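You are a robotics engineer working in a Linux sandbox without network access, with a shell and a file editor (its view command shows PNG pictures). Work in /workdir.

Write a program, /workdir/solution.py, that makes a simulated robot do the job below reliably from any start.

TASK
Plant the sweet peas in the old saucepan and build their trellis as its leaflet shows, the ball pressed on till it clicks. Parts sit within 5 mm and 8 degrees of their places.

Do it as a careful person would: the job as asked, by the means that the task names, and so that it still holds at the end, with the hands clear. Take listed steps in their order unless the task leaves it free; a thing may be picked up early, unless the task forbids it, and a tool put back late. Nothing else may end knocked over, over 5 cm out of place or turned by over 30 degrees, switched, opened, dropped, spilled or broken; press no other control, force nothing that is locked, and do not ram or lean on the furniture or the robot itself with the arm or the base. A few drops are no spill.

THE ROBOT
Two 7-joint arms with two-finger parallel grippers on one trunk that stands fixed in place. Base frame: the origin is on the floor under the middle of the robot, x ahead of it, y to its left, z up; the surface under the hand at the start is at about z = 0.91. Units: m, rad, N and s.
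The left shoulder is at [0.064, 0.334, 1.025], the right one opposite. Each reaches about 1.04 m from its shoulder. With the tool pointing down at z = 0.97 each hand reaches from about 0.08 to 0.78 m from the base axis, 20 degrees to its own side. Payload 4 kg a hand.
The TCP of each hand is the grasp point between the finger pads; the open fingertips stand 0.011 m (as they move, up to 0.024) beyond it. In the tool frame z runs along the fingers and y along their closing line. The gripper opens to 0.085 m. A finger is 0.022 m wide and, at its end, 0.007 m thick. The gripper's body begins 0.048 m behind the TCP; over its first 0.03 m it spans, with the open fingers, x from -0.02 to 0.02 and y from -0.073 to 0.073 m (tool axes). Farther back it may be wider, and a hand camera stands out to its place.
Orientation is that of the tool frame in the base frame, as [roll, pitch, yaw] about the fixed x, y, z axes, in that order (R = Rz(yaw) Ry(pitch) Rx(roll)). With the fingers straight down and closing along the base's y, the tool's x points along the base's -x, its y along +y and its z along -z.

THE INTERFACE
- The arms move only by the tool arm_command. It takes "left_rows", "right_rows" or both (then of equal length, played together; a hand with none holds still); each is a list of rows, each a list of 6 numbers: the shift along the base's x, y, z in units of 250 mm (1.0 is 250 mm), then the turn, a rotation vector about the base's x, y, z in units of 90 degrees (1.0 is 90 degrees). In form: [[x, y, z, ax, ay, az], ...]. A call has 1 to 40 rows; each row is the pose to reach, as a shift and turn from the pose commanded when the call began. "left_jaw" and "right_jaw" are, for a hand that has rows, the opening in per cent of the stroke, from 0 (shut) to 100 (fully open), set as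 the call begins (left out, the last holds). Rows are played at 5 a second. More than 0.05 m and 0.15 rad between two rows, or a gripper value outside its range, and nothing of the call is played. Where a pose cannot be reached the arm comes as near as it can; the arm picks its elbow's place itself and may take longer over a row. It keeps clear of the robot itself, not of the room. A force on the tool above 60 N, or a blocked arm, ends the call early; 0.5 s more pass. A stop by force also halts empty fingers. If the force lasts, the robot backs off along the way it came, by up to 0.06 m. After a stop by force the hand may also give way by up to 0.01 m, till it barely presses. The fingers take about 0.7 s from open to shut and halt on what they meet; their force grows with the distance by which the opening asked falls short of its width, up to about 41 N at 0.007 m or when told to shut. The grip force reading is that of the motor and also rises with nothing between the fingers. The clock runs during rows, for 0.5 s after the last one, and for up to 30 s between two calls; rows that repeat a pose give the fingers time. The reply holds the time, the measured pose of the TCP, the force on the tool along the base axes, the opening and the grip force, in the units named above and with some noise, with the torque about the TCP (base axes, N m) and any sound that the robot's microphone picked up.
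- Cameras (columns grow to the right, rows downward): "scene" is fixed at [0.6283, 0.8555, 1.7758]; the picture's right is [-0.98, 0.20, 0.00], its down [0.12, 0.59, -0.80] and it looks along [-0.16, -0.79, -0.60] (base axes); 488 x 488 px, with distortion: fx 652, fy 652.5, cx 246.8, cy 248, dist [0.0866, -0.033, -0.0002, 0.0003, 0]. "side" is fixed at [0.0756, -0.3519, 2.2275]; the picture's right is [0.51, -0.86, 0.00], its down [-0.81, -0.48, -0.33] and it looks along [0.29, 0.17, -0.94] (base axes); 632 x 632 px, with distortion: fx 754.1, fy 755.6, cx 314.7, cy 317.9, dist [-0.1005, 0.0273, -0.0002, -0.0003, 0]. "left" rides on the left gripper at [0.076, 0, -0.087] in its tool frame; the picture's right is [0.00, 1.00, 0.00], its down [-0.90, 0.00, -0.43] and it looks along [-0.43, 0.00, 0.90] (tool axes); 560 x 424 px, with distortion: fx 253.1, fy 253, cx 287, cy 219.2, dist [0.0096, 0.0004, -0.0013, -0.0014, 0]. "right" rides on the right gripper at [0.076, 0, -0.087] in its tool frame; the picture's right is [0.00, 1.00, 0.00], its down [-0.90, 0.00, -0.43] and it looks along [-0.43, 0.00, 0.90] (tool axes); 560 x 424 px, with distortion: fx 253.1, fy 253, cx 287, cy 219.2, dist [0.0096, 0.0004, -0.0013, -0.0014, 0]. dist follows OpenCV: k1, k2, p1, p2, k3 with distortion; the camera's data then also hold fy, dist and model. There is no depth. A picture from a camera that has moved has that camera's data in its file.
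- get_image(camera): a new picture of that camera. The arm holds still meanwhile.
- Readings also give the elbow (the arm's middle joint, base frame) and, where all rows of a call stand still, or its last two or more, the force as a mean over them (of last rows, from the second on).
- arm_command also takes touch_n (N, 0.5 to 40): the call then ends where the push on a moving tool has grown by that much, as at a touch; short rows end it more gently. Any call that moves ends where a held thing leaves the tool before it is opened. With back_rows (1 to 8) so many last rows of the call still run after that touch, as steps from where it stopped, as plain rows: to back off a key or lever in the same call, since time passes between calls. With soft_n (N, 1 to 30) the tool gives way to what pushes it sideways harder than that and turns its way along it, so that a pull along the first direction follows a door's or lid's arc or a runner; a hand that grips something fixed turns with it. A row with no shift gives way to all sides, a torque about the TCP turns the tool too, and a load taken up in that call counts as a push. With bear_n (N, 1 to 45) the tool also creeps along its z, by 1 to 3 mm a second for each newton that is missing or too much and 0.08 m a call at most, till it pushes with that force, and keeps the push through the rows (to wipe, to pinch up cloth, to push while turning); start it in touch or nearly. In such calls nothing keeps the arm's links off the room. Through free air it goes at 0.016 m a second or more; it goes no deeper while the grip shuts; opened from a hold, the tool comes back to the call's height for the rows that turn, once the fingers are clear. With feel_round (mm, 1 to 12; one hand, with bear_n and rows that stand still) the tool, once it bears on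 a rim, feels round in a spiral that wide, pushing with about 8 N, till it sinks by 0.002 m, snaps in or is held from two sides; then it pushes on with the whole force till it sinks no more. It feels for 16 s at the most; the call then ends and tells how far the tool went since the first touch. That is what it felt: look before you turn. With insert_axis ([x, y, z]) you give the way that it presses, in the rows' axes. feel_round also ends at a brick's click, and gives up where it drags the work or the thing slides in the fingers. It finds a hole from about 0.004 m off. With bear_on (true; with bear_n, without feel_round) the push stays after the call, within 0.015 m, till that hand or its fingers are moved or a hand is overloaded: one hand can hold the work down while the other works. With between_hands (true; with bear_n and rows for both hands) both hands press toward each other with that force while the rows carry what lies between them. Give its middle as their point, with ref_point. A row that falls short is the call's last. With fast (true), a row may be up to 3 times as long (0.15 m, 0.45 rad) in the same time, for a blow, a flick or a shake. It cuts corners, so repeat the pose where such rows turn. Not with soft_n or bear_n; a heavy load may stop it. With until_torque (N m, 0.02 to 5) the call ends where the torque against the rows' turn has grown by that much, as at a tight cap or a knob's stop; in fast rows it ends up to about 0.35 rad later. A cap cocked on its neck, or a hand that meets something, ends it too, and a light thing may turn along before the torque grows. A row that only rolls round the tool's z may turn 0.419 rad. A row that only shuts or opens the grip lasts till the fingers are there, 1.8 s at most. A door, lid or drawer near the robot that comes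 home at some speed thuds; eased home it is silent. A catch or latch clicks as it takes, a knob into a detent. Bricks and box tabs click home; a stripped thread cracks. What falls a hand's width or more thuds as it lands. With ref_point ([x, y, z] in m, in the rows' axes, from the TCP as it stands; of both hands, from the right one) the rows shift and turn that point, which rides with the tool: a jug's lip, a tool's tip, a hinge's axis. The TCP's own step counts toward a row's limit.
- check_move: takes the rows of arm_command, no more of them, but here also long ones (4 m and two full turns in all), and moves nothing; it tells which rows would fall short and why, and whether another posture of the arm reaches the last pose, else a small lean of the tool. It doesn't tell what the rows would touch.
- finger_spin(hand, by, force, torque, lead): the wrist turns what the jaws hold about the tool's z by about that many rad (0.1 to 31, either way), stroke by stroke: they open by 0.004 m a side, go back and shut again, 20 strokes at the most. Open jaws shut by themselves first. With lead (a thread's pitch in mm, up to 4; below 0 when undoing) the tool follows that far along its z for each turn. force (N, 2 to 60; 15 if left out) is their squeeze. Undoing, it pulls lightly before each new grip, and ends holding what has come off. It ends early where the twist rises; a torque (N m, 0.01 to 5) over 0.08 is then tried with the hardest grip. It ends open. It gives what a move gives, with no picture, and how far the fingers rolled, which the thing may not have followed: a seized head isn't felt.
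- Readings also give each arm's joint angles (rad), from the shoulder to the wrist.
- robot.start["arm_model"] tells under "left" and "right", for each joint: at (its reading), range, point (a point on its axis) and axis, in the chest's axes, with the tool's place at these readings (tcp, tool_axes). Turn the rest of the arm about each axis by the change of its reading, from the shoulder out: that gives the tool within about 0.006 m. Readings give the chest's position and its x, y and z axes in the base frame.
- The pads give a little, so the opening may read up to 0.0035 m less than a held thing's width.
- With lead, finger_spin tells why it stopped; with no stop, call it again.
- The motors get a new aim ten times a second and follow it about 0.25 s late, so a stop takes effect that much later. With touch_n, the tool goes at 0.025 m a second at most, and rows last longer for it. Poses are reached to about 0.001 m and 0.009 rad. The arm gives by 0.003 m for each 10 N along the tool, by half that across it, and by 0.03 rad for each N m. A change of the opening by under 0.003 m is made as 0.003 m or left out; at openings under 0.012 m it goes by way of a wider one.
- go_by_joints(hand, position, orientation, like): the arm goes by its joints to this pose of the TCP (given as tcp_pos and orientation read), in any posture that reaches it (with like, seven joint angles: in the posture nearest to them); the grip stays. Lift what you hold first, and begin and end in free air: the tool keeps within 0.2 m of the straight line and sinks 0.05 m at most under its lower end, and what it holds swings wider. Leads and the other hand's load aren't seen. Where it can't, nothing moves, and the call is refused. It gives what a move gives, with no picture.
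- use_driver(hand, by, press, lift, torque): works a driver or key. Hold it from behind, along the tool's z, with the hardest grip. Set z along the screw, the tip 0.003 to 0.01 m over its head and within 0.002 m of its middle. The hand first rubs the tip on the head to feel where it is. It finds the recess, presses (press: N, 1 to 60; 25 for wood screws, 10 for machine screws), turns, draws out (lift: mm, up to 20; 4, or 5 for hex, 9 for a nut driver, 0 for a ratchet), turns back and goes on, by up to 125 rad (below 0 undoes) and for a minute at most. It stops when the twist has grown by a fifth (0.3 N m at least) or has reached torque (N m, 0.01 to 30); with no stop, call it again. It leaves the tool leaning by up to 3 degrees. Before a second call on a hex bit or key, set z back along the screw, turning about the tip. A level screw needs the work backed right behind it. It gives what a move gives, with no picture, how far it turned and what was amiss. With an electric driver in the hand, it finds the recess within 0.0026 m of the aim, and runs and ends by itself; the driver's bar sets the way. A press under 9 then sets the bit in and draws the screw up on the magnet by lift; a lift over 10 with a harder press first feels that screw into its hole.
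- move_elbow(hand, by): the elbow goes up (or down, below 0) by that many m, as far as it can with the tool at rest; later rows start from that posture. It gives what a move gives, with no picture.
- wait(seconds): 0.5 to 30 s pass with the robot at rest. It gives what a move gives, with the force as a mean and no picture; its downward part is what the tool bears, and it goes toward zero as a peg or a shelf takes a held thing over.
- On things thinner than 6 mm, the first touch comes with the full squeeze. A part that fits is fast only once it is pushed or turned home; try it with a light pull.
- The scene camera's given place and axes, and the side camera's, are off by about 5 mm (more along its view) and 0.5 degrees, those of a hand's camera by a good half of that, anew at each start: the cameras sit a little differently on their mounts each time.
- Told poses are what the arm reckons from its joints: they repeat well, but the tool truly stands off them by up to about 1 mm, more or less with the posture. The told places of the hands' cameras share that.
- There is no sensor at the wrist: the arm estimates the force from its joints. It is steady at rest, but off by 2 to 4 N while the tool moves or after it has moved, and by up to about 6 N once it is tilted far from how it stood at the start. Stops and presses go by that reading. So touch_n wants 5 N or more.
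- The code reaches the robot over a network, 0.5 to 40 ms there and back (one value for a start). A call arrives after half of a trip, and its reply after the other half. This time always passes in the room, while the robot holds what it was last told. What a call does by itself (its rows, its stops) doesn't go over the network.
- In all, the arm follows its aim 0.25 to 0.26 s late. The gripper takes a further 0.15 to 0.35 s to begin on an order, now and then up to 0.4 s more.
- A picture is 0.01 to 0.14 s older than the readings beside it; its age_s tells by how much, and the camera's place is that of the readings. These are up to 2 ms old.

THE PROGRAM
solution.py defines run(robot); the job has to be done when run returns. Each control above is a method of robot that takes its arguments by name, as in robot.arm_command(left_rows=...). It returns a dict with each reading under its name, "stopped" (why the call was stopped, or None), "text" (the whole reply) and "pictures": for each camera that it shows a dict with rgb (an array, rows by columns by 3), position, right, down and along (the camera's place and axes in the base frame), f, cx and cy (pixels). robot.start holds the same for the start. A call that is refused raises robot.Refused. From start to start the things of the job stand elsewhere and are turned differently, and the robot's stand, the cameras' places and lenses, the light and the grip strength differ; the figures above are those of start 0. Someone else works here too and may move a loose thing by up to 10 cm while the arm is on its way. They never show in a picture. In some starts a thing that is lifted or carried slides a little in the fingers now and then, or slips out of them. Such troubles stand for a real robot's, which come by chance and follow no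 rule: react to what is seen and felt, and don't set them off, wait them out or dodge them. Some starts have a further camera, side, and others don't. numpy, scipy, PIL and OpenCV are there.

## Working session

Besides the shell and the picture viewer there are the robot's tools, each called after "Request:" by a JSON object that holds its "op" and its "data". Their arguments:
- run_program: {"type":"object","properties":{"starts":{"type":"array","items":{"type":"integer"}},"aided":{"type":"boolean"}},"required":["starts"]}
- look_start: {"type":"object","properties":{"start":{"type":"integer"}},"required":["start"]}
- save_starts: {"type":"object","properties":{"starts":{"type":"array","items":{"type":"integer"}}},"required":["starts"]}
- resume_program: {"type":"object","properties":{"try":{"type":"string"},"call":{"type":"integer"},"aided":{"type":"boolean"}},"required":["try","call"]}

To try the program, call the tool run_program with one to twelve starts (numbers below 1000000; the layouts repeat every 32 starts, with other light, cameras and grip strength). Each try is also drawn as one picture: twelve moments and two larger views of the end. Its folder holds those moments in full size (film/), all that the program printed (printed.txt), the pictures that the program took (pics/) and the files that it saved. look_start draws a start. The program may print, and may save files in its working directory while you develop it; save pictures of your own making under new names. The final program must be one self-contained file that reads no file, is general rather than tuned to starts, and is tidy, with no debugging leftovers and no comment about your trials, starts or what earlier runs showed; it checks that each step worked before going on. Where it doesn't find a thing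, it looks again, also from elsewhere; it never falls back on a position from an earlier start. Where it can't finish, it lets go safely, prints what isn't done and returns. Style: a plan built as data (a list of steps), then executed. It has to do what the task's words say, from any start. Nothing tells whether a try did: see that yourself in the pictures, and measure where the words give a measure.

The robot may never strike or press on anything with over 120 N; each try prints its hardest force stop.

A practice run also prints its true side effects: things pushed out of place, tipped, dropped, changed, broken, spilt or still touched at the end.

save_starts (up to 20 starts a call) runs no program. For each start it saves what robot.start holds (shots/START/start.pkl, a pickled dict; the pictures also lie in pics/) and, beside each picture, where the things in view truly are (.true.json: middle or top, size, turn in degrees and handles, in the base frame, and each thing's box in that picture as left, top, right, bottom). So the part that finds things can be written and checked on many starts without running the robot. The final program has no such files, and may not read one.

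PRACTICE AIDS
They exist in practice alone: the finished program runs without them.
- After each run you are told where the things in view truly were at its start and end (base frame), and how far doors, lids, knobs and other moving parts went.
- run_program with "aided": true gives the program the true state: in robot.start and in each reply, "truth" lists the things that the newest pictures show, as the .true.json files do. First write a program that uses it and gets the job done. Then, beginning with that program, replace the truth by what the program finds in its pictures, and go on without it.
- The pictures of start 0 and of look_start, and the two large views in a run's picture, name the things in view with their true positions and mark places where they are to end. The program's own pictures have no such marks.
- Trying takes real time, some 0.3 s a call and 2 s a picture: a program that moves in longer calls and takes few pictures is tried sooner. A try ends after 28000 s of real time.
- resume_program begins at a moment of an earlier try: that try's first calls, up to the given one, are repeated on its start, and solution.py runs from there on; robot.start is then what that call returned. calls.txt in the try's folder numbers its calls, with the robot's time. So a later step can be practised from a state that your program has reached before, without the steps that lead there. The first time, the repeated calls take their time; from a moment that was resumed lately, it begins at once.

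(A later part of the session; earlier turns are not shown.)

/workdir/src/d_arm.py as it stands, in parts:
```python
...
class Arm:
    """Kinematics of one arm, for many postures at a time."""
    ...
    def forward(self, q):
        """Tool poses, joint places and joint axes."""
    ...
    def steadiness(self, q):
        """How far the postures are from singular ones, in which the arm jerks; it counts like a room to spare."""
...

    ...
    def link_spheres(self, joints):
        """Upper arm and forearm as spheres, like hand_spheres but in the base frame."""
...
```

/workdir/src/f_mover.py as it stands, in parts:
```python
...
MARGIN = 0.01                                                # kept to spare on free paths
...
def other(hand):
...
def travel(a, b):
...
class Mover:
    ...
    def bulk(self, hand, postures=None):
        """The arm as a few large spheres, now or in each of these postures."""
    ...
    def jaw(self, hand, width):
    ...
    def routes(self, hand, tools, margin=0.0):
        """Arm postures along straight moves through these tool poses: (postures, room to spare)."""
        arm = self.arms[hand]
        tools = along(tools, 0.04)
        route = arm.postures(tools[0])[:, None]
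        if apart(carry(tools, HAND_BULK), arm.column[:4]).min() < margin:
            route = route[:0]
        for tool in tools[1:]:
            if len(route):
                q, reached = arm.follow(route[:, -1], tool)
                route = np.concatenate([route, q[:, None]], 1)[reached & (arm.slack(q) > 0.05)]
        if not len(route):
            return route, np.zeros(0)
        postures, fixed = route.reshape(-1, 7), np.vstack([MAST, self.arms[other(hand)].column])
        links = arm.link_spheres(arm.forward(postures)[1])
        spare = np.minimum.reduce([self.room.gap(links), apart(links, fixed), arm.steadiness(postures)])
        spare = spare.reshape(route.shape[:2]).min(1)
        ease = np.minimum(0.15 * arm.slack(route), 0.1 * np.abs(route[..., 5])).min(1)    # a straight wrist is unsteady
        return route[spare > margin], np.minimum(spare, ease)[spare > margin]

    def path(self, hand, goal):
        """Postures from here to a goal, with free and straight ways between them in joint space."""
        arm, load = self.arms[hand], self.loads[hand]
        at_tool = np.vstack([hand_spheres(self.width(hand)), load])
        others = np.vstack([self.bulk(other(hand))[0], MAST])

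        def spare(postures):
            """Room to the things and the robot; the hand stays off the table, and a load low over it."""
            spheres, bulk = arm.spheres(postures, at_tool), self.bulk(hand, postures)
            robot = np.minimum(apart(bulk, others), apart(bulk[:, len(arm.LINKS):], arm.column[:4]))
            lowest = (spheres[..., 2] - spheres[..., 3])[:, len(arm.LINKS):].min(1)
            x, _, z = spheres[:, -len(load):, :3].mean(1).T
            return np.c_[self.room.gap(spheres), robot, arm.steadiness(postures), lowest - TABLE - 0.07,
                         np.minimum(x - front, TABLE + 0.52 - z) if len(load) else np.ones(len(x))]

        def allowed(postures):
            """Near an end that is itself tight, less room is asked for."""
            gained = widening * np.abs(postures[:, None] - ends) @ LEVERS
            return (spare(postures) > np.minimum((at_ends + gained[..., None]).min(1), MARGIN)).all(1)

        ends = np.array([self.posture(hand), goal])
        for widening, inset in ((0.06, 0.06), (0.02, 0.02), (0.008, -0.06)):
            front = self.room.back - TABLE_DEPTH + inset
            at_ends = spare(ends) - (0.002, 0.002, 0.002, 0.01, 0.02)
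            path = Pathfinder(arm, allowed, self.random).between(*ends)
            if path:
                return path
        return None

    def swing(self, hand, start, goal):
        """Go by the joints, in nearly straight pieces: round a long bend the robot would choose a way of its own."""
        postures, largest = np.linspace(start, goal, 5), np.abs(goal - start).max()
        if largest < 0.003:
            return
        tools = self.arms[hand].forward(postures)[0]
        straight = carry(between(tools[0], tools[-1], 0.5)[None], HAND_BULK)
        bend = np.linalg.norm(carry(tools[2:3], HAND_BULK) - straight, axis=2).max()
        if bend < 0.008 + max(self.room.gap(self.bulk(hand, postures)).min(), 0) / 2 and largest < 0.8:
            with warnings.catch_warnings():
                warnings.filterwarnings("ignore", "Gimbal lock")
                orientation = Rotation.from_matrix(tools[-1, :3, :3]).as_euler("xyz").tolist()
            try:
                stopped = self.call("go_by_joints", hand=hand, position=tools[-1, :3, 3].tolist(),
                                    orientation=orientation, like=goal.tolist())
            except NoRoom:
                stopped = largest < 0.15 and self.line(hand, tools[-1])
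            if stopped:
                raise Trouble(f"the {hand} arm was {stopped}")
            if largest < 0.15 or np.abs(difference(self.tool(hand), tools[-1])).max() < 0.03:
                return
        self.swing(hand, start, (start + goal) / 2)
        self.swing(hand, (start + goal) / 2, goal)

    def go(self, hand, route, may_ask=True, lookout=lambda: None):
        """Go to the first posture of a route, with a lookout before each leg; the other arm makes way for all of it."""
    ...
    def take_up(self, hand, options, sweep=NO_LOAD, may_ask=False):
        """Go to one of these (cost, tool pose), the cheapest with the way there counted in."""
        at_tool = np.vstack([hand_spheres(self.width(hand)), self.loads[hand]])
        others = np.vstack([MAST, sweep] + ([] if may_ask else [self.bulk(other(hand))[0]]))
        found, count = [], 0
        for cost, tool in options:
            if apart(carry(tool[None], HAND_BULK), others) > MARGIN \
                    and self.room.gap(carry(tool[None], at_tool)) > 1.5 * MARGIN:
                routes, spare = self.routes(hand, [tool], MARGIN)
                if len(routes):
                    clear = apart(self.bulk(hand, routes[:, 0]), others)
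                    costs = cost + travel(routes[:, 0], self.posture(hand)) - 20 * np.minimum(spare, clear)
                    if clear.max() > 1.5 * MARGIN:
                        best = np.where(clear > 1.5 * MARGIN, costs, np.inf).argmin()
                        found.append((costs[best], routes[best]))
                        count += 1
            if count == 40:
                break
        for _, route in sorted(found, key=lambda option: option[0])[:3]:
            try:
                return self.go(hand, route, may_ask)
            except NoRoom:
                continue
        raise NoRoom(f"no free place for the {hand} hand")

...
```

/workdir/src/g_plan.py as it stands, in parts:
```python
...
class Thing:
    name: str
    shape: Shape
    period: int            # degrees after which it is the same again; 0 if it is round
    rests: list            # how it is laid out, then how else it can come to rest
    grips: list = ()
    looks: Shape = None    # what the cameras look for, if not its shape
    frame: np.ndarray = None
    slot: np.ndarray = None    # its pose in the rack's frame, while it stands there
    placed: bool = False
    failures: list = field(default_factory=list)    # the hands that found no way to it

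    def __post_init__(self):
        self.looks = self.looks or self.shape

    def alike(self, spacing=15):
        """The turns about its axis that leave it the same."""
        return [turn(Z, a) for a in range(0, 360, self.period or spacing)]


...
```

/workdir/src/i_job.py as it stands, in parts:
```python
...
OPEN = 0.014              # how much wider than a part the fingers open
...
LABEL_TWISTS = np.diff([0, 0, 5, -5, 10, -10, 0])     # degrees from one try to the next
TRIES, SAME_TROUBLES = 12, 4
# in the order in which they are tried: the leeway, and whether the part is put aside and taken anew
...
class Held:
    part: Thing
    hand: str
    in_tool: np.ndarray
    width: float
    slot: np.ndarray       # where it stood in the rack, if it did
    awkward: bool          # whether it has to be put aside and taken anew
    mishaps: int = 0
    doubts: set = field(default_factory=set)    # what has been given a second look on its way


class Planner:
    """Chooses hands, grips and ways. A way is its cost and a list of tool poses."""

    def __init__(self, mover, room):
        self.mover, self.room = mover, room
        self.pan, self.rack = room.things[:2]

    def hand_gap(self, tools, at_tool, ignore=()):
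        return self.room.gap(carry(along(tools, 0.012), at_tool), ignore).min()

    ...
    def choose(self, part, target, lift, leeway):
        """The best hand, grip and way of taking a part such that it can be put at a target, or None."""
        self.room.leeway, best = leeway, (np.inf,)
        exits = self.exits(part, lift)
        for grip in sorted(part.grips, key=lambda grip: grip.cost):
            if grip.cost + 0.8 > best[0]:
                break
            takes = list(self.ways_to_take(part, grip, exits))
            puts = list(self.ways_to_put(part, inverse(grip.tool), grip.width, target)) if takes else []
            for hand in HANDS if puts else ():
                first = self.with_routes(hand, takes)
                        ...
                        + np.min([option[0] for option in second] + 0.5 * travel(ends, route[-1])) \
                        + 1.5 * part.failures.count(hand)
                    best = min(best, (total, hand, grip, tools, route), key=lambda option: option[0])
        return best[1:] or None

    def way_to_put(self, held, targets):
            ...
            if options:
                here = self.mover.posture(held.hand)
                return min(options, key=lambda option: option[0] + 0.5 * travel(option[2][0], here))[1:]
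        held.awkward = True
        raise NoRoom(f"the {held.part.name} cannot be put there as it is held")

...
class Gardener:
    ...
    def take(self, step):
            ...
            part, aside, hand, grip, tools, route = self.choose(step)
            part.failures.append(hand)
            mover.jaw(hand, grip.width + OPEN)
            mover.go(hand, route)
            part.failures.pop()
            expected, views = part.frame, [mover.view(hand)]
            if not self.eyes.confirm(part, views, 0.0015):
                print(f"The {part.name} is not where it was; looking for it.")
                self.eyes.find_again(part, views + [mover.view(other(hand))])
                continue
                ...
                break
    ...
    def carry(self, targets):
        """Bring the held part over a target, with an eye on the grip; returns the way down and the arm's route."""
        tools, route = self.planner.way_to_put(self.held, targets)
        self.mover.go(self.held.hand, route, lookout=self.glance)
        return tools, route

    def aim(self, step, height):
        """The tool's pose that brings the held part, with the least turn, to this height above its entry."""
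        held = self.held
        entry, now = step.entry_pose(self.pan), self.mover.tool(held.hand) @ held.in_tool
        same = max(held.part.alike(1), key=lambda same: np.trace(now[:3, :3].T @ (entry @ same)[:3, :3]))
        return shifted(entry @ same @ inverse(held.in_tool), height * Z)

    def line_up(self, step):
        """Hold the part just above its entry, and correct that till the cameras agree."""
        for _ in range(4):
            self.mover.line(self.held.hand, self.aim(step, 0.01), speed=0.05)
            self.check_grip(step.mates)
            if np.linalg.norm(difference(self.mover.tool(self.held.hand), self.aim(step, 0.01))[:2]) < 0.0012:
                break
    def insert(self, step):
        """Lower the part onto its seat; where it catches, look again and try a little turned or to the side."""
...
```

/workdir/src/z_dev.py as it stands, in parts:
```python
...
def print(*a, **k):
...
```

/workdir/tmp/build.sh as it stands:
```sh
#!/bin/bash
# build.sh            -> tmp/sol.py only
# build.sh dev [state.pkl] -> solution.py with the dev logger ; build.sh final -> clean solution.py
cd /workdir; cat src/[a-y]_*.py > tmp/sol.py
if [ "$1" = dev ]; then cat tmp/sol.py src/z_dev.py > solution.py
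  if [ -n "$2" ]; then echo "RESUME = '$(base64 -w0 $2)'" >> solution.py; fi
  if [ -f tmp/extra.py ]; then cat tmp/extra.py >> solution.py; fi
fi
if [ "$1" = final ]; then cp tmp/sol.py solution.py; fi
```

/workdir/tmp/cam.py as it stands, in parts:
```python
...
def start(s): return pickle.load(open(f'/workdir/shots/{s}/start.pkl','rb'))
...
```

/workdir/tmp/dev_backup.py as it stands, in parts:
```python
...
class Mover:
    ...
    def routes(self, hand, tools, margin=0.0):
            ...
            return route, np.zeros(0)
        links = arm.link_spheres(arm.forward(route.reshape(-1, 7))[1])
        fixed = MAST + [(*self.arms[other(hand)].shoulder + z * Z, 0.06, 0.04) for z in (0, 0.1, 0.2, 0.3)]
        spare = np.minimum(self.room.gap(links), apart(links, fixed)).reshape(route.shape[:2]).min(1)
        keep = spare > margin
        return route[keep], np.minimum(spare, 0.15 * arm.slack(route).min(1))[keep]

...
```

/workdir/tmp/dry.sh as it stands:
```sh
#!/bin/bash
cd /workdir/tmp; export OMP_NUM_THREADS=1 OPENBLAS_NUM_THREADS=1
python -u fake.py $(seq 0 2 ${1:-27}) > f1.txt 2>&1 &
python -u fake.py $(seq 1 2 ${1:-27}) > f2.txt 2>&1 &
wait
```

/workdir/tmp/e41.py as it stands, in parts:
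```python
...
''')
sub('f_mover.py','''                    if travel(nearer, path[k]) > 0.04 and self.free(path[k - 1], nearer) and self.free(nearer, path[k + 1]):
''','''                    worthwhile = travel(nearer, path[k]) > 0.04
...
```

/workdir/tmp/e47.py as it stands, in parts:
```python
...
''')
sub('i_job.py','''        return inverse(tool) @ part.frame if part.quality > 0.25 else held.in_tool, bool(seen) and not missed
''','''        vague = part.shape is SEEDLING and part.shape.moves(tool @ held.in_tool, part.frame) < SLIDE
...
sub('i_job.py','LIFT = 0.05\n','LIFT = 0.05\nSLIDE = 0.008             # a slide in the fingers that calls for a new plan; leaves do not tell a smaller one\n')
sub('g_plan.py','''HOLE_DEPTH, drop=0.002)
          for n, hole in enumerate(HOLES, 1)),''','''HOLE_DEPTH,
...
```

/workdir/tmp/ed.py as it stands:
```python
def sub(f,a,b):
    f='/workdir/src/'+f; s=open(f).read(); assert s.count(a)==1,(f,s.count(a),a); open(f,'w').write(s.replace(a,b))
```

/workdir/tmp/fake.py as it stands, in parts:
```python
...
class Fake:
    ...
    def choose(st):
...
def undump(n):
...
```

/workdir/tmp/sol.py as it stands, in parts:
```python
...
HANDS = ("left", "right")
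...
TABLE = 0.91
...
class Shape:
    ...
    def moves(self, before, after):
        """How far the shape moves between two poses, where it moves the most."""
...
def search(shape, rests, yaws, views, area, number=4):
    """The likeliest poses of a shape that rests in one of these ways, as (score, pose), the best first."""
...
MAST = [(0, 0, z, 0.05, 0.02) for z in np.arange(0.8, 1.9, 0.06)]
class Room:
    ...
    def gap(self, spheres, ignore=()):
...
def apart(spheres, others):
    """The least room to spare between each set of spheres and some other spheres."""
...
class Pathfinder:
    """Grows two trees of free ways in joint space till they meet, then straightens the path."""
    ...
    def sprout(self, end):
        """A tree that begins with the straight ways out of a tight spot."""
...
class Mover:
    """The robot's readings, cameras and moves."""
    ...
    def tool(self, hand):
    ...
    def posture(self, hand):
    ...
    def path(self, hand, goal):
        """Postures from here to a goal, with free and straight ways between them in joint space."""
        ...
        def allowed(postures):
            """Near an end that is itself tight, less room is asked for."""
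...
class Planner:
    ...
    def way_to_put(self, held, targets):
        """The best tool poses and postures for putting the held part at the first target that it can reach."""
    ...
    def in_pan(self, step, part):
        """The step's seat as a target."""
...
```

```bash
cd /workdir/tmp; cat > t52.py <<'E'
from fake import *
np.set_printoptions(precision=3,suppress=True,linewidth=200)
for n in map(int,sys.argv[1:]):
    G,st=undump(n); M=G.mover; arm=M.arms['right']; sv=lambda q:4*Arm.steadiness(arm,np.atleast_2d(q))+0.06
    print(n,'held',G.held and G.held.part.name,'now',M.posture('right'),sv(M.posture('right')),M.tool('right')[:3,3],'left',M.tool('left')[:3,3])
    if G.held: tools,route=G.planner.way_to_put(G.held,[G.planner.in_pan(st,G.held.part)])
    else: route=G.choose(st)[-1]
    print(' goal',route[0],sv(route),tools[0][:3,3],G.room.leeway)
    orig=Pathfinder.between
    def spy(s,a,b):
        t0=time.time(); p=orig(s,a,b); print('   pass',p and len(p),round(time.time()-t0,1),'sprouts',len(s.sprout(a)),len(s.sprout(b)),'ends ok',s.allowed(np.array([a,b]))); return p
    Pathfinder.between=spy
    for mode in (0,1):
        if mode: arm.steadiness=lambda q:np.ones(len(q))
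        for k in range(2):
            p=M.path('right',route[0])
            if p: print('  mode',mode,'least',min(sv(np.linspace(a,b,12)).min() for a,b in zip(p,p[1:])))
    Pathfinder.between=orig
E
python3 t52.py 0 9
```

```text
0 held label now [-1.852 -0.406 -1.     2.316 -1.431  0.795 -1.541] [0.234] [ 0.471 -0.438  1.062] left [0.349 0.082 1.074]
 goal [-0.848 -0.026 -1.846  1.903 -2.224 -1.114 -1.642] [0.161 0.18  0.218 0.254 0.24  0.213] [ 0.425 -0.136  1.142] 0.0
   pass None 1.9 sprouts 2 18 ends ok [ True  True]
   pass None 2.0 sprouts 6 18 ends ok [ True  True]
   pass None 2.1 sprouts 6 18 ends ok [ True  True]
   pass None 2.2 sprouts 2 18 ends ok [ True  True]
   pass None 2.1 sprouts 6 18 ends ok [ True  True]
   pass None 2.1 sprouts 6 18 ends ok [ True  True]
   pass None 2.0 sprouts 2 18 ends ok [ True  True]
   pass None 1.9 sprouts 6 18 ends ok [ True  True]
   pass None 2.3 sprouts 6 18 ends ok [ True  True]
   pass None 2.0 sprouts 2 18 ends ok [ True  True]
   pass None 2.0 sprouts 6 18 ends ok [ True  True]
   pass None 1.9 sprouts 6 18 ends ok [ True  True]
9 held label now [ 0.694  0.111  1.108  2.25   1.246 -0.389  2.052] [0.125] [ 0.571 -0.419  1.06 ] left [0.33 0.2  1.12]
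 goal [1.039 0.054 0.002 1.949 1.099 1.091 1.351] [0.353 0.339 0.323 0.304 0.325 0.346] [ 0.466 -0.122  1.14 ] 0.0
   pass None 1.8 sprouts 6 19 ends ok [ True  True]
   pass None 2.0 sprouts 6 19 ends ok [ True  True]
   pass None 1.9 sprouts 6 19 ends ok [ True  True]
   pass None 2.0 sprouts 6 19 ends ok [ True  True]
   pass None 2.0 sprouts 6 19 ends ok [ True  True]
   pass None 2.0 sprouts 6 19 ends ok [ True  True]
   pass 6 0.5 sprouts 10 19 ends ok [ True  True]
  mode 1 least 0.028962500751065646
   pass 6 0.7 sprouts 10 19 ends ok [ True  True]
  mode 1 least 0.03234682051057129
```

```bash
cd /workdir/tmp; python3 - <<'E'
from replay import *
np.set_printoptions(precision=2,suppress=True,linewidth=200)
arms={h:Arm(cam.start(0),h) for h in HANDS}
import os,re
for run in sorted(glob.glob('/workdir/runs/04[236]*'),key=lambda r:int(r.split('start')[1])%32):
    run=os.path.basename(run); L=open(f'/workdir/runs/{run}/log.txt').read()
    m=re.search(r'choose label.*?jaw=17.*?\n',L,re.S); n0=int(re.findall(r'#(\d+)',m.group(0))[-1]); ch=m.group(0).splitlines()[0].split()
    out=[]; last=None; least=9
    for n,name,k,r in moves(run):
        if name=='get_image': continue
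        q=np.array(r['right_joint angles'])
        if n==n0: q0=q
        if n>n0:
            if 'left_jaw' in k: break
            least=min(least,4*arms['right'].steadiness(np.linspace(last,q,8)).min()+0.06)
        last=q
    print(int(run.split('start')[1])%32,ch[2],' '.join(ch[9:15]),q0,round(4*arms['right'].steadiness(q0[None])[0]+0.06,2),'->',last,f'least {least:.2f}')
E
```

```text
0 right tilt 50 az -25 above 0 [-0.99 -0.04 -0.65  2.44  0.72 -0.18  2.49] 0.05 -> [-0.02  0.18 -1.26  1.85  1.06  1.43  1.26] least 0.03
1 right tilt 50 az -20 above 0 [-2.47 -0.5  -1.7   2.19 -1.76  0.66 -1.47] 0.2 -> [ 0.18 -0.3  -0.54  2.19  0.86  0.63  1.8 ] least 0.01
1 right tilt 50 az -20 above 0 [ 0.79  0.45  1.49  2.25 -1.8   0.58 -1.44] 0.18 -> [ 1.05 -0.04  0.02  1.95 -2.2  -1.22 -1.74] least 0.05
2 right tilt 44 az -10 above 0 [-2.22 -0.24 -1.74  2.22 -1.35  0.39 -1.75] 0.12 -> [-1.    0.12 -2.17  1.89 -2.24 -1.26 -1.62] least 0.00
3 right tilt 62 az -25 above 0 [-0.52  0.34  0.07  2.25 -2.33  0.64 -0.47] 0.2 -> [ 0.05 -0.07 -0.96  2.15 -2.   -1.19 -1.98] least 0.01
3 right tilt 56 az -20 above 0 [-0.58  0.33  0.04  2.12 -1.89  0.55 -0.83] 0.17 -> [ 0.31 -0.34 -0.2   2.1  -2.68 -0.72 -0.77] least 0.01
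4 right tilt 44 az 0 above 0 [0.14 0.14 0.11 2.15 1.11 0.33 1.72] 0.11 -> [ 0.2  -0.14 -0.63  1.92  0.63  0.88  1.99] least 0.11
5 right tilt 44 az 0 above 0 [ 1.14  0.23  1.63  2.27  1.77 -0.44  1.45] 0.13 -> [2.8  0.51 2.33 2.01 0.01 0.8  2.6 ] least 0.08
5 right tilt 44 az 0 above 0 [ 1.15  0.3   1.69  2.27 -1.39  0.5  -1.69] 0.15 -> [2.82 0.5  2.35 2.01 0.01 0.8  2.61] least 0.15
6 right tilt 44 az 0 above 0 [-0.34  0.14 -0.08  2.14 -0.9   0.16 -2.1 ] 0.06 -> [ 0.13 -0.15 -0.57  1.93 -2.59 -0.78 -0.96] least 0.03
7 right tilt 44 az 0 above 0 [ 0.89  0.3   1.57  2.25  1.72 -0.55  1.53] 0.16 -> [ 2.5   0.72  2.52  2.09  2.65 -0.9   0.13] least 0.16
7 right tilt 38 az 0 above 0 [ 1.57 -0.24  1.79  2.13 -2.57 -0.34 -0.38] 0.18 -> [ 0.91 -0.27  0.01  1.97 -2.56 -1.07 -1.1 ] least 0.18
8 right tilt 44 az -5 above 0 [ 0.55  0.24  0.93  2.12 -1.33  0.39 -1.71] 0.12 -> [ 0.95 -0.08 -0.03  1.9  -2.36 -1.05 -1.38] least 0.03
9 right tilt 50 az -10 above 0 [-0.24  0.17  0.06  2.22 -2.05  0.22 -0.93] 0.07 -> [-0.09  0.17 -1.21  1.84 -2.05 -1.23 -1.71] least 0.01
9 right tilt 50 az -10 above 0 [-0.2   0.17  0.1   2.22  1.12 -0.23  2.2 ] 0.07 -> [-0.1   0.18 -1.22  1.83  1.09  1.24  1.43] least 0.02
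10 right tilt 44 az 0 above 0 [-2.71 -0.44 -1.88  2.04 -1.46  0.71 -1.61] 0.22 -> [-1.74  0.35 -2.57  2.05 -2.24 -0.99 -1.18] least 0.01
11 right tilt 32 az 0 above 0 [-0.51  0.18 -0.06  1.93  2.72 -0.56  0.75] 0.22 -> [-0.55 -0.61 -0.51  1.98  2.81 -1.15  0.09] least 0.22
11 right tilt 32 az 0 above 0 [-0.42  0.17  0.04  1.93  2.67 -0.57  0.79] 0.22 -> [-0.57 -0.61 -0.52  1.97  2.8  -1.15  0.1 ] least 0.22
12 right tilt 44 az 0 above 0 [0.17 0.03 0.07 2.27 1.17 0.34 1.66] 0.11 -> [ 0.21 -0.24 -0.68  1.97  0.56  0.94  1.98] least 0.11
13 right tilt 38 az -5 above 0 [-0.02  0.05  0.09  2.15  0.31  0.29  2.72] 0.1 -> [ 0.33 -0.15 -0.59  1.85  0.53  1.09  1.95] least 0.10
13 right tilt 38 az -5 above 0 [-0.08  0.05  0.03  2.15  0.31  0.3   2.73] 0.11 -> [ 0.34 -0.15 -0.59  1.86  0.54  1.1   1.93] least 0.11
14 right tilt 44 az -5 above 0 [-1.14 -0.09 -0.7   2.36  1.96 -0.28  1.36] 0.09 -> [-0.21 -0.31 -0.99  1.93  0.42  0.93  2.05] least 0.01
15 right tilt 44 az 0 above 0 [-0.1   0.09 -0.04  2.21  1.18  0.36  1.62] 0.11 -> [ 0.18 -0.3  -0.5   2.02  0.47  0.84  2.19] least 0.11
15 right tilt 44 az 0 above 0 [-0.12  0.09 -0.06  2.21  1.21  0.36  1.6 ] 0.11 -> [ 0.13 -0.31 -0.52  2.02  0.43  0.81  2.26] least 0.11
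16 right tilt 38 az -5 above 0 [-0.71  0.03 -0.01  2.17  2.32 -0.53  1.28] 0.18 -> [-0.64 -0.73 -0.54  2.04  2.74 -1.09  0.07] least 0.18
17 right tilt 44 az 0 above 0 [ 0.94  0.36  1.46  2.18  1.71 -0.55  1.44] 0.17 -> [ 2.56  0.64  2.36  2.03  2.78 -0.83 -0.11] least 0.17
18 right tilt 44 az 0 above 0 [-0.3   0.01  0.03  2.29 -1.14  0.24 -1.78] 0.07 -> [ 0.21 -0.25 -0.69  1.97 -2.58 -0.93 -1.16] least 0.04
19 right tilt 32 az 0 above 0 [ 1.27 -0.31  1.48  2.13  0.64  0.55  2.65] 0.24 -> [ 0.73 -0.41  0.02  1.98  0.38  1.15  2.37] least 0.24
20 right tilt 44 az -10 above 0 [ 0.27  0.04  1.01  2.27 -1.19  0.54 -1.46] 0.14 -> [ 0.38 -0.45 -0.44  2.1  -2.63 -1.07 -1.18] least 0.04
21 right tilt 44 az -5 above 0 [-2.38 -0.23 -1.73  2.22  1.8  -0.44  1.44] 0.13 -> [-1.58  0.2  -2.52  1.97  0.9   1.06  1.77] least 0.01
22 right tilt 38 az -5 above 0 [ 0.41 -0.07  0.57  2.27  0.4   0.29  2.68] 0.1 -> [ 0.37 -0.14 -0.58  1.85  0.55  1.12  1.92] least 0.10
23 right tilt 38 az 0 above 0 [ 0.44 -0.09  0.6   2.28  0.44  0.3   2.63] 0.11 -> [ 0.4  -0.17 -0.48  1.87  0.49  1.03  2.08] least 0.11
24 right tilt 38 az 0 above 0 [-1.02  0.04 -0.79  2.17  2.78 -0.33  0.54] 0.1 -> [-0.87 -0.5  -1.01  1.85  2.78 -0.91 -0.08] least 0.10
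25 right tilt 44 az -10 above 0 [-0.26  0.07  0.04  2.23 -1.1   0.19 -1.87] 0.06 -> [-0.18  0.01 -1.32  1.82 -2.34 -1.3  -1.65] least 0.04
26 right tilt 44 az -10 above 0 [ 0.63  0.25  1.03  2.12 -1.3   0.4  -1.77] 0.13 -> [ 1.1  -0.05  0.16  1.87 -2.35 -1.08 -1.42] least 0.00
27 right tilt 44 az 0 above 0 [0.09 0.13 0.11 2.15 1.08 0.29 1.77] 0.1 -> [ 0.34 -0.23 -0.34  2.    0.55  0.81  2.17] least 0.10
```

```bash
cd /workdir; python3 - <<'E'
import sys; sys.path.insert(0,'tmp')
from ed import sub
# routes as before
sub('f_mover.py','''        postures, fixed = route.reshape(-1, 7), np.vstack([MAST, self.arms[other(hand)].column])
        links = arm.link_spheres(arm.forward(postures)[1])
        spare = np.minimum.reduce([self.room.gap(links), apart(links, fixed), arm.steadiness(postures)])
        spare = spare.reshape(route.shape[:2]).min(1)
''','''        links = arm.link_spheres(arm.forward(route.reshape(-1, 7))[1])
        fixed = np.vstack([MAST, self.arms[other(hand)].column])
        spare = np.minimum(self.room.gap(links), apart(links, fixed)).reshape(route.shape[:2]).min(1)
''')
sub('f_mover.py','''            return np.c_[self.room.gap(spheres), robot, arm.steadiness(postures), lowest - TABLE - 0.07,
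''','''            return np.c_[self.room.gap(spheres), robot, arm.steadiness(postures) + unsteady, lowest - TABLE - 0.07,
''')
sub('f_mover.py','''        for widening, inset in ((0.06, 0.06), (0.02, 0.02), (0.008, -0.06)):
''','''        for widening, inset, unsteady in ((0.06, 0.06, 0), (0.06, 0.06, 1), (0.02, 0.02, 1), (0.008, -0.06, 1)):
''')
sub('f_mover.py','''        self.swing(hand, start, (start + goal) / 2)
        self.swing(hand, (start + goal) / 2, goal)
''','''        halts = start + np.outer((0.5, 0.4, 0.6, 0.3, 0.7), goal - start)
        halt = halts[np.minimum(self.arms[hand].steadiness(halts), MARGIN).argmax()]
        self.swing(hand, start, halt)
        self.swing(hand, halt, goal)
''')
sub('f_mover.py','''                    clear = apart(self.bulk(hand, routes[:, 0]), others)
''','''                    clear = np.minimum(apart(self.bulk(hand, routes[:, 0]), others),
                                       self.arms[hand].steadiness(routes[:, 0]) + MARGIN / 2)
''')
sub('g_plan.py','''    failures: list = field(default_factory=list)    # the hands that found no way to it
''','''    dead_ends: list = field(default_factory=list)   # (hand, posture) with no way to it, or none onward with it
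''')
sub('i_job.py','''    doubts: set = field(default_factory=set)    # what has been given a second look on its way
''','''    doubts: set = field(default_factory=set)        # what has been given a second look on its way
    dead_ends: list = field(default_factory=list)   # postures to which no way was found
''')
sub('i_job.py','''                        + 1.5 * part.failures.count(hand)
''','''                        + sum(1 + 2 * is_near(route, end) for used, end in part.dead_ends if used == hand)
''')
sub('i_job.py','''class Planner:
''','''def is_near(route, posture):
    return travel(route, posture).min() < 0.6


class Planner:
''')
sub('i_job.py','''                return min(options, key=lambda option: option[0] + 0.5 * travel(option[2][0], here))[1:]
''','''                costs = [cost + 0.5 * travel(route[0], here) + sum(2 * is_near(route, end) for end in held.dead_ends)
                         for cost, _, route in options]
                return options[np.argmin(costs)][1:]
''')
sub('i_job.py','''            part.failures.append(hand)
            mover.jaw(hand, grip.width + OPEN)
            mover.go(hand, route)
            part.failures.pop()
''','''            mover.jaw(hand, grip.width + OPEN)
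            try:
                mover.go(hand, route)
            except NoRoom:
                part.dead_ends.append((hand, route[0]))
                raise
''')
sub('i_job.py','''        tools, route = self.planner.way_to_put(self.held, targets)
        self.mover.go(self.held.hand, route, lookout=self.glance)
        return tools, route
''','''        held = self.held
        tools, route = self.planner.way_to_put(held, targets)
        try:
            self.mover.go(held.hand, route, lookout=self.glance)
        except NoRoom:
            held.awkward |= bool(held.dead_ends)
            held.dead_ends.append(route[0])
            held.part.dead_ends.append((held.hand, self.mover.posture(held.hand)))
            raise
        return tools, route
''')
sub('i_job.py','TRIES, SAME_TROUBLES = 12, 4','TRIES, SAME_TROUBLES = 14, 5')
E
grep -n "failures" src/*.py tmp/fake.py; bash tmp/build.sh; cd tmp; (bash dry.sh &) ; sleep 570; cat > drysum.sh <<'E'
cd /workdir/tmp; grep -h "==\|total\|TROUBLE\|aside 1\|lee 0\.\|!!\|Step\|Error\|left out\|second" f1.txt f2.txt | sed 's/  */ /g; s/wall.*//' | cut -c1-170 | paste -sd' ' | sed 's/== /\n/g' | cut -c1-330 | sort -n
E
bash drysum.sh
```

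```text
0  stand the label in its slot [right aside 0 lee 0.004 w 0.016 tilt 50 cost 1.5] cpu 8.8 sim 50 calls 35 total sim 474 least sv 0.083 
1  slide on the blue hoop [left aside 1 lee 0 w 0.007 tilt 40 cost 1.0] [right aside 0 lee 0 w 0.0244 tilt 50 cost 0.0] cpu 36.5 sim 70 calls 44 total sim 478 least sv 0.024 
2  slide on the blue hoop [left aside 0 lee 0.002 w 0.0244 tilt 40 cost 0.8] cpu 3.9 sim 48 calls 25 total sim 495 least sv 0.094 
3  total sim 491 least sv 0.1 
4  total sim 464 least sv 0.026 
5  total sim 490 least sv 0.027 
6  total sim 450 least sv 0.088 
7  total sim 451 least sv 0.01 
8  total sim 452 least sv 0.007 
9  total sim 490 least sv 0.028 
10  total sim 469 least sv 0.008 
11  press on the ball [right aside 1 lee 0 w 0.0395 tilt 90 cost 3.0] [right aside 0 lee 0 w 0.03 tilt 88 cost 0.9] cpu 56.9 sim 70 calls 40 total sim 522 least sv 0.1 
12  total sim 436 least sv 0.144 
13  total sim 437 least sv 0.1 
14  total sim 503 least sv 0.065 
15  total sim 440 least sv 0.146 
16  total sim 478 least sv 0.101 
17  total sim 480 least sv 0.009 
18  total sim 467 least sv 0.009 
19  total sim 458 least sv 0.1 
20  total sim 487 least sv 0.1 
21  total sim 462 least sv 0.093 
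22  total sim 442 least sv 0.036 
23 
24  
```

```bash
cd /workdir/tmp; python3 - <<'E'
from replay import *
import re,os
np.set_printoptions(precision=2,suppress=True,linewidth=200)
arm=Arm(cam.start(0),'right'); sv=lambda q:4*arm.steadiness(np.atleast_2d(q))+0.06
R=[]
for f in sorted(glob.glob('/workdir/runs/0[34]*/log.txt')):
    for l in open(f):
        if 'REFUSED' in l:
            m=re.search(r"'like': (\[.*?\])\} \[(.*?)\]",l)
            if not m: continue
            a=np.array(m.group(2).split(),float); b=np.array(eval(m.group(1))); s=sv(np.linspace(a,b,15))
            R.append((f.split('/')[-2],l.split()[1],round(s.min(),2),round(s[0],2),round(s[-1],2),round(np.abs(a-b).max(),2),round(a[5],2),round(b[5],2)))
print(len(R),'refusals; least sv<0.05:',sum(r[2]<0.05 for r in R))
for r in R[-25:]: print(*r)
# moves that start near a singular posture
rows=[]
for run in sorted(glob.glob('/workdir/runs/0[34]*')):
    if not os.path.exists(run+'/moves.pkl'): continue
    run=os.path.basename(run); last=None
    for n,name,k,r in moves(run):
        if name=='get_image': continue
        if name=='go_by_joints' and last is not None:
            h=k['hand']; q0=np.array(last[h+'_joint angles']); s=sv(np.linspace(q0,k['like'],9))
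            rows.append((s[0],s.min(),s[-1],np.linalg.norm(np.array(r[h+'_tcp_pos'])-k['position']),np.linalg.norm(r[h+'_wrist_force']),bool(r['stopped']),np.abs(q0-k['like']).max()))
        last=r
A=np.array(rows,float)
for a,b in ((0,.02),(.02,.04),(.04,.06),(.06,.1)):
    m=(A[:,0]>=a)&(A[:,0]<b); print('start',a,b,m.sum(),'err mm',np.sort(1000*A[m,3])[-5:],'F',np.sort(A[m,4])[-3:],'stopped',A[m,5].sum())
m=(A[:,1]<0.03)&(A[:,0]>0.05)&(A[:,2]>0.05); print('through',m.sum(),np.sort(1000*A[m,3])[-5:],np.sort(A[m,4])[-3:],A[m,5].sum())
E
bash drysum.sh | tail -5
```

```text
29 refusals; least sv<0.05: 18
030_start64 39 0.37 0.44 0.37 0.48 1.56 1.72
030_start64 40 0.34 0.34 0.43 1.35 1.52 1.76
030_start64 40 0.34 0.34 0.41 1.32 1.52 1.74
030_start64 41 0.37 0.37 0.43 1.33 1.52 1.76
030_start65 311 0.04 0.19 0.04 0.59 -0.61 -0.12
030_start65 313 0.02 0.05 0.21 1.01 -0.13 0.88
030_start65 313 0.02 0.05 0.12 0.51 -0.13 0.38
030_start68 321 0.03 0.09 0.14 0.63 0.2 -0.43
030_start69 151 0.02 0.23 0.05 0.98 0.61 -0.16
030_start69 153 0.05 0.05 0.25 1.05 -0.15 -0.91
030_start71 327 0.42 0.42 0.46 1.01 -1.66 -1.64
030_start71 329 0.45 0.45 0.45 1.02 -1.63 -1.61
033_start110 258 0.02 0.13 0.07 0.58 0.23 -0.2
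033_start96 558 0.03 0.07 0.1 0.54 -0.23 0.3
034_start128 174 0.08 0.1 0.2 0.72 0.03 -0.69
034_start134 174 0.0 0.01 0.15 0.48 0.03 -0.45
034_start135 367 0.01 0.14 0.06 0.66 -0.48 0.18
036_start202 178 0.01 0.06 0.11 0.58 0.2 -0.3
040_start233 176 0.02 0.02 0.12 0.47 0.07 0.38
042_start262 161 0.02 0.08 0.04 0.59 0.2 -0.13
042_start267 469 0.29 0.39 0.29 0.38 1.59 1.6
043_start264 175 0.03 0.03 0.18 0.63 -0.08 -0.57
046_start50 373 0.0 0.12 0.08 0.62 0.38 -0.23
046_start52 169 0.04 0.1 0.08 0.5 0.15 -0.26
046_start54 362 0.01 0.01 0.13 0.47 0.02 -0.45
start 0 0.02 36 err mm [ 0.73  0.88  1.06  1.25 54.43] F [ 4.53  9.3  41.  ] stopped 1.0
start 0.02 0.04 57 err mm [0.97 0.97 1.02 1.02 1.19] F [5.38 5.49 6.13] stopped 0.0
start 0.04 0.06 87 err mm [0.99 1.02 1.16 1.22 3.47] F [5.77 6.09 7.09] stopped 1.0
start 0.06 0.1 224 err mm [1.29 1.36 1.47 1.66 4.65] F [8.22 8.49 8.55] stopped 0.0
through 41 [0.81 0.9  1.15 1.16 1.16] [4.49 5.   5.75] 0.0
23  total sim 446 least sv 0.019 
24  total sim 464 least sv 0.067 
25  total sim 458 least sv 0.1 
26  total sim 482 least sv 0.008 
27 
```

```bash
cd /workdir; cat > tmp/extra.py <<'E'
_routes = Mover.routes
def routes(s, hand, tools, margin=0.0):
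    r, room = _routes(s, hand, tools, margin)
    if len(r):
        st = s.arms[hand].steadiness(r.reshape(-1, 7)).reshape(r.shape[:2]).min(1); r, room = r[st > 0], np.minimum(room, st)[st > 0]
    return r, room
Mover.routes = routes
E
bash tmp/build.sh dev; mv tmp/extra.py tmp/extra_trap.py; python3 -c "import solution"
```

```text
(no output)
```

Request:
{"op": "run_program", "data": {"starts": [320,352,329], "aided": true}}

```text
start 320: the program ran to its end; ended at 672 s after 449 calls; force stops 0; side effects: none; picture: runs/048_start320/film.png
truly, at the start (base frame, m): old red saucepan middle [0.496, -0.034, 0.962], turned -85.0 degrees; white trellis hoop middle [0.315, -0.343, 0.918], turned 177.0 degrees; sweet pea seedling middle [0.304, -0.021, 0.951], turned -93.0 degrees; blue trellis hoop middle [0.561, 0.131, 0.918], turned -73.0 degrees; sweet pea seedling middle [0.334, -0.111, 0.951], turned -55.0 degrees; beaded cane middle [0.477, -0.391, 1.06], turned -77.0 degrees; sweet pea label middle [0.487, -0.44, 0.962], turned -78.0 degrees; sweet pea seedling middle [0.33, -0.203, 0.951], turned -175.0 degrees; beaded cane middle [0.466, -0.342, 1.06], turned -77.0 degrees; beaded cane middle [0.455, -0.293, 1.06], turned -77.0 degrees; green trellis dome middle [0.34, 0.119, 0.948], turned -83.0 degrees; yellow ball finial middle [0.265, -0.224, 0.925], turned -154.0 degrees; cane rack middle [0.471, -0.366, 0.93], turned -78.0 degrees; small pink saucer middle [0.602, 0.33, 0.919], turned -90.0 degrees
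truly, at the end (base frame, m): old red saucepan middle [0.496, -0.034, 0.962], turned -85.0 degrees; white trellis hoop middle [0.503, -0.099, 1.156], turned -85.0 degrees; sweet pea seedling middle [0.462, -0.102, 0.991], turned -120.0 degrees; blue trellis hoop middle [0.504, -0.1, 1.083], turned -85.0 degrees; sweet pea seedling middle [0.518, -0.063, 0.991], turned -69.0 degrees; beaded cane middle [0.474, -0.157, 1.07], turned -41.0 degrees; sweet pea label middle [0.44, -0.14, 0.998], turned -83.0 degrees; sweet pea seedling middle [0.525, -0.133, 0.991], turned -172.0 degrees; beaded cane middle [0.465, -0.047, 1.07], turned -40.0 degrees; beaded cane middle [0.565, -0.094, 1.07], turned -36.0 degrees; green trellis dome middle [0.494, -0.114, 1.237], turned 154.0 degrees; yellow ball finial middle [0.501, -0.1, 1.283], turned 179.0 degrees
Step 'stand the label in its slot': no free way for the right arm.
All steps are done.

start 352: the program ran to its end; ended at 462 s after 286 calls; force stops 0; side effects: none; picture: runs/048_start352/film.png
truly, at the start (base frame, m): old red saucepan middle [0.496, -0.034, 0.962], turned -85.0 degrees; white trellis hoop middle [0.315, -0.342, 0.918], turned 177.0 degrees; sweet pea seedling middle [0.304, -0.021, 0.951], turned -93.0 degrees; blue trellis hoop middle [0.561, 0.131, 0.918], turned -73.0 degrees; sweet pea seedling middle [0.334, -0.111, 0.951], turned -55.0 degrees; beaded cane middle [0.477, -0.391, 1.06], turned -77.0 degrees; sweet pea label middle [0.487, -0.44, 0.962], turned -77.0 degrees; sweet pea seedling middle [0.33, -0.203, 0.951], turned -175.0 degrees; beaded cane middle [0.466, -0.342, 1.06], turned -77.0 degrees; beaded cane middle [0.455, -0.293, 1.06], turned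 -77.0 degrees; green trellis dome middle [0.34, 0.119, 0.948], turned -83.0 degrees; yellow ball finial middle [0.265, -0.224, 0.925], turned -154.0 degrees; cane rack middle [0.471, -0.366, 0.93], turned -77.0 degrees
truly, at the end (base frame, m): old red saucepan middle [0.496, -0.034, 0.962], turned -85.0 degrees; white trellis hoop middle [0.315, -0.342, 0.918], turned 177.0 degrees; sweet pea seedling middle [0.461, -0.102, 0.991], turned -118.0 degrees; blue trellis hoop middle [0.561, 0.131, 0.918], turned -73.0 degrees; sweet pea seedling middle [0.519, -0.064, 0.991], turned -62.0 degrees; beaded cane middle [0.477, -0.391, 1.06], turned -78.0 degrees; sweet pea label middle [0.287, -0.144, 0.918], turned -180.0 degrees; sweet pea seedling middle [0.525, -0.131, 0.991], turned -173.0 degrees; beaded cane middle [0.466, -0.342, 1.06], turned -77.0 degrees; beaded cane middle [0.455, -0.293, 1.06], turned -77.0 degrees; green trellis dome middle [0.34, 0.119, 0.948], turned -83.0 degrees; yellow ball finial middle [0.265, -0.224, 0.925], turned -154.0 degrees; trellis leaflet middle [0.766, -0.06, 1.043], turned -90.0 degrees; cane rack middle [0.471, -0.366, 0.93], turned -77.0 degrees
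The label has slipped out of the fingers.
Step 'stand the label in its slot': the fingers did not close on the label.
Step 'stand the label in its slot': no grip fits the label.
Step 'stand the label in its slot': no grip fits the label.
Step 'stand the label in its slot': no grip fits the label.
Step 'stand the label in its slot': no grip fits the label.
Step 'stand the label in its slot': no grip fits the label.
Giving up: step 'stand the label in its slot' keeps failing.
Not done: stand the label in its slot; stand cane 1 in its ferrule; stand cane 2 in its ferrule; stand cane 3 in its ferrule; slide on the blue hoop; slide on the white hoop; set the dome on the canes; press on the ball.

start 329: the program ran to its end; ended at 648 s after 473 calls; force stops 0; side effects: none; picture: runs/048_start329/film.png
truly, at the start (base frame, m): old red saucepan middle [0.552, -0.028, 0.962], turned -93.0 degrees; white trellis hoop middle [0.4, -0.377, 0.918], turned 38.0 degrees; sweet pea seedling middle [0.342, -0.021, 0.951], turned -107.0 degrees; blue trellis hoop middle [0.603, 0.167, 0.918], turned -90.0 degrees; sweet pea seedling middle [0.373, -0.201, 0.951], turned 26.0 degrees; beaded cane middle [0.582, -0.371, 1.06], turned -82.0 degrees; sweet pea label middle [0.588, -0.42, 0.962], turned -82.0 degrees; sweet pea seedling middle [0.359, -0.115, 0.951], turned 103.0 degrees; beaded cane middle [0.575, -0.321, 1.06], turned -82.0 degrees; beaded cane middle [0.568, -0.272, 1.06], turned -82.0 degrees; green trellis dome middle [0.401, 0.137, 0.948], turned -86.0 degrees; yellow ball finial middle [0.441, -0.236, 0.925], turned 34.0 degrees; cane rack middle [0.578, -0.346, 0.93], turned -82.0 degrees; trellis leaflet middle [0.816, -0.06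, 1.043], turned -90.0 degrees; small pink saucer middle [0.652, 0.33, 0.919], turned -90.0 degrees
truly, at the end (base frame, m): old red saucepan middle [0.552, -0.028, 0.962], turned -93.0 degrees; white trellis hoop middle [0.547, -0.095, 1.156], turned 147.0 degrees; sweet pea seedling middle [0.51, -0.091, 0.991], turned -123.0 degrees; blue trellis hoop middle [0.551, -0.093, 1.083], turned -92.0 degrees; sweet pea seedling middle [0.569, -0.129, 0.991], turned 15.0 degrees; beaded cane middle [0.514, -0.147, 1.07], turned -48.0 degrees; sweet pea label middle [0.483, -0.126, 0.997], turned -95.0 degrees; sweet pea seedling middle [0.571, -0.059, 0.991], turned 99.0 degrees; beaded cane middle [0.519, -0.037, 1.07], turned -33.0 degrees; beaded cane middle [0.612, -0.096, 1.07], turned -47.0 degrees; green trellis dome middle [0.541, -0.107, 1.237], turned 147.0 degrees; yellow ball finial middle [0.549, -0.093, 1.283], turned 180.0 degrees
Step 'slide on the white hoop': the white hoop has slid in the fingers.
All steps are done.
```

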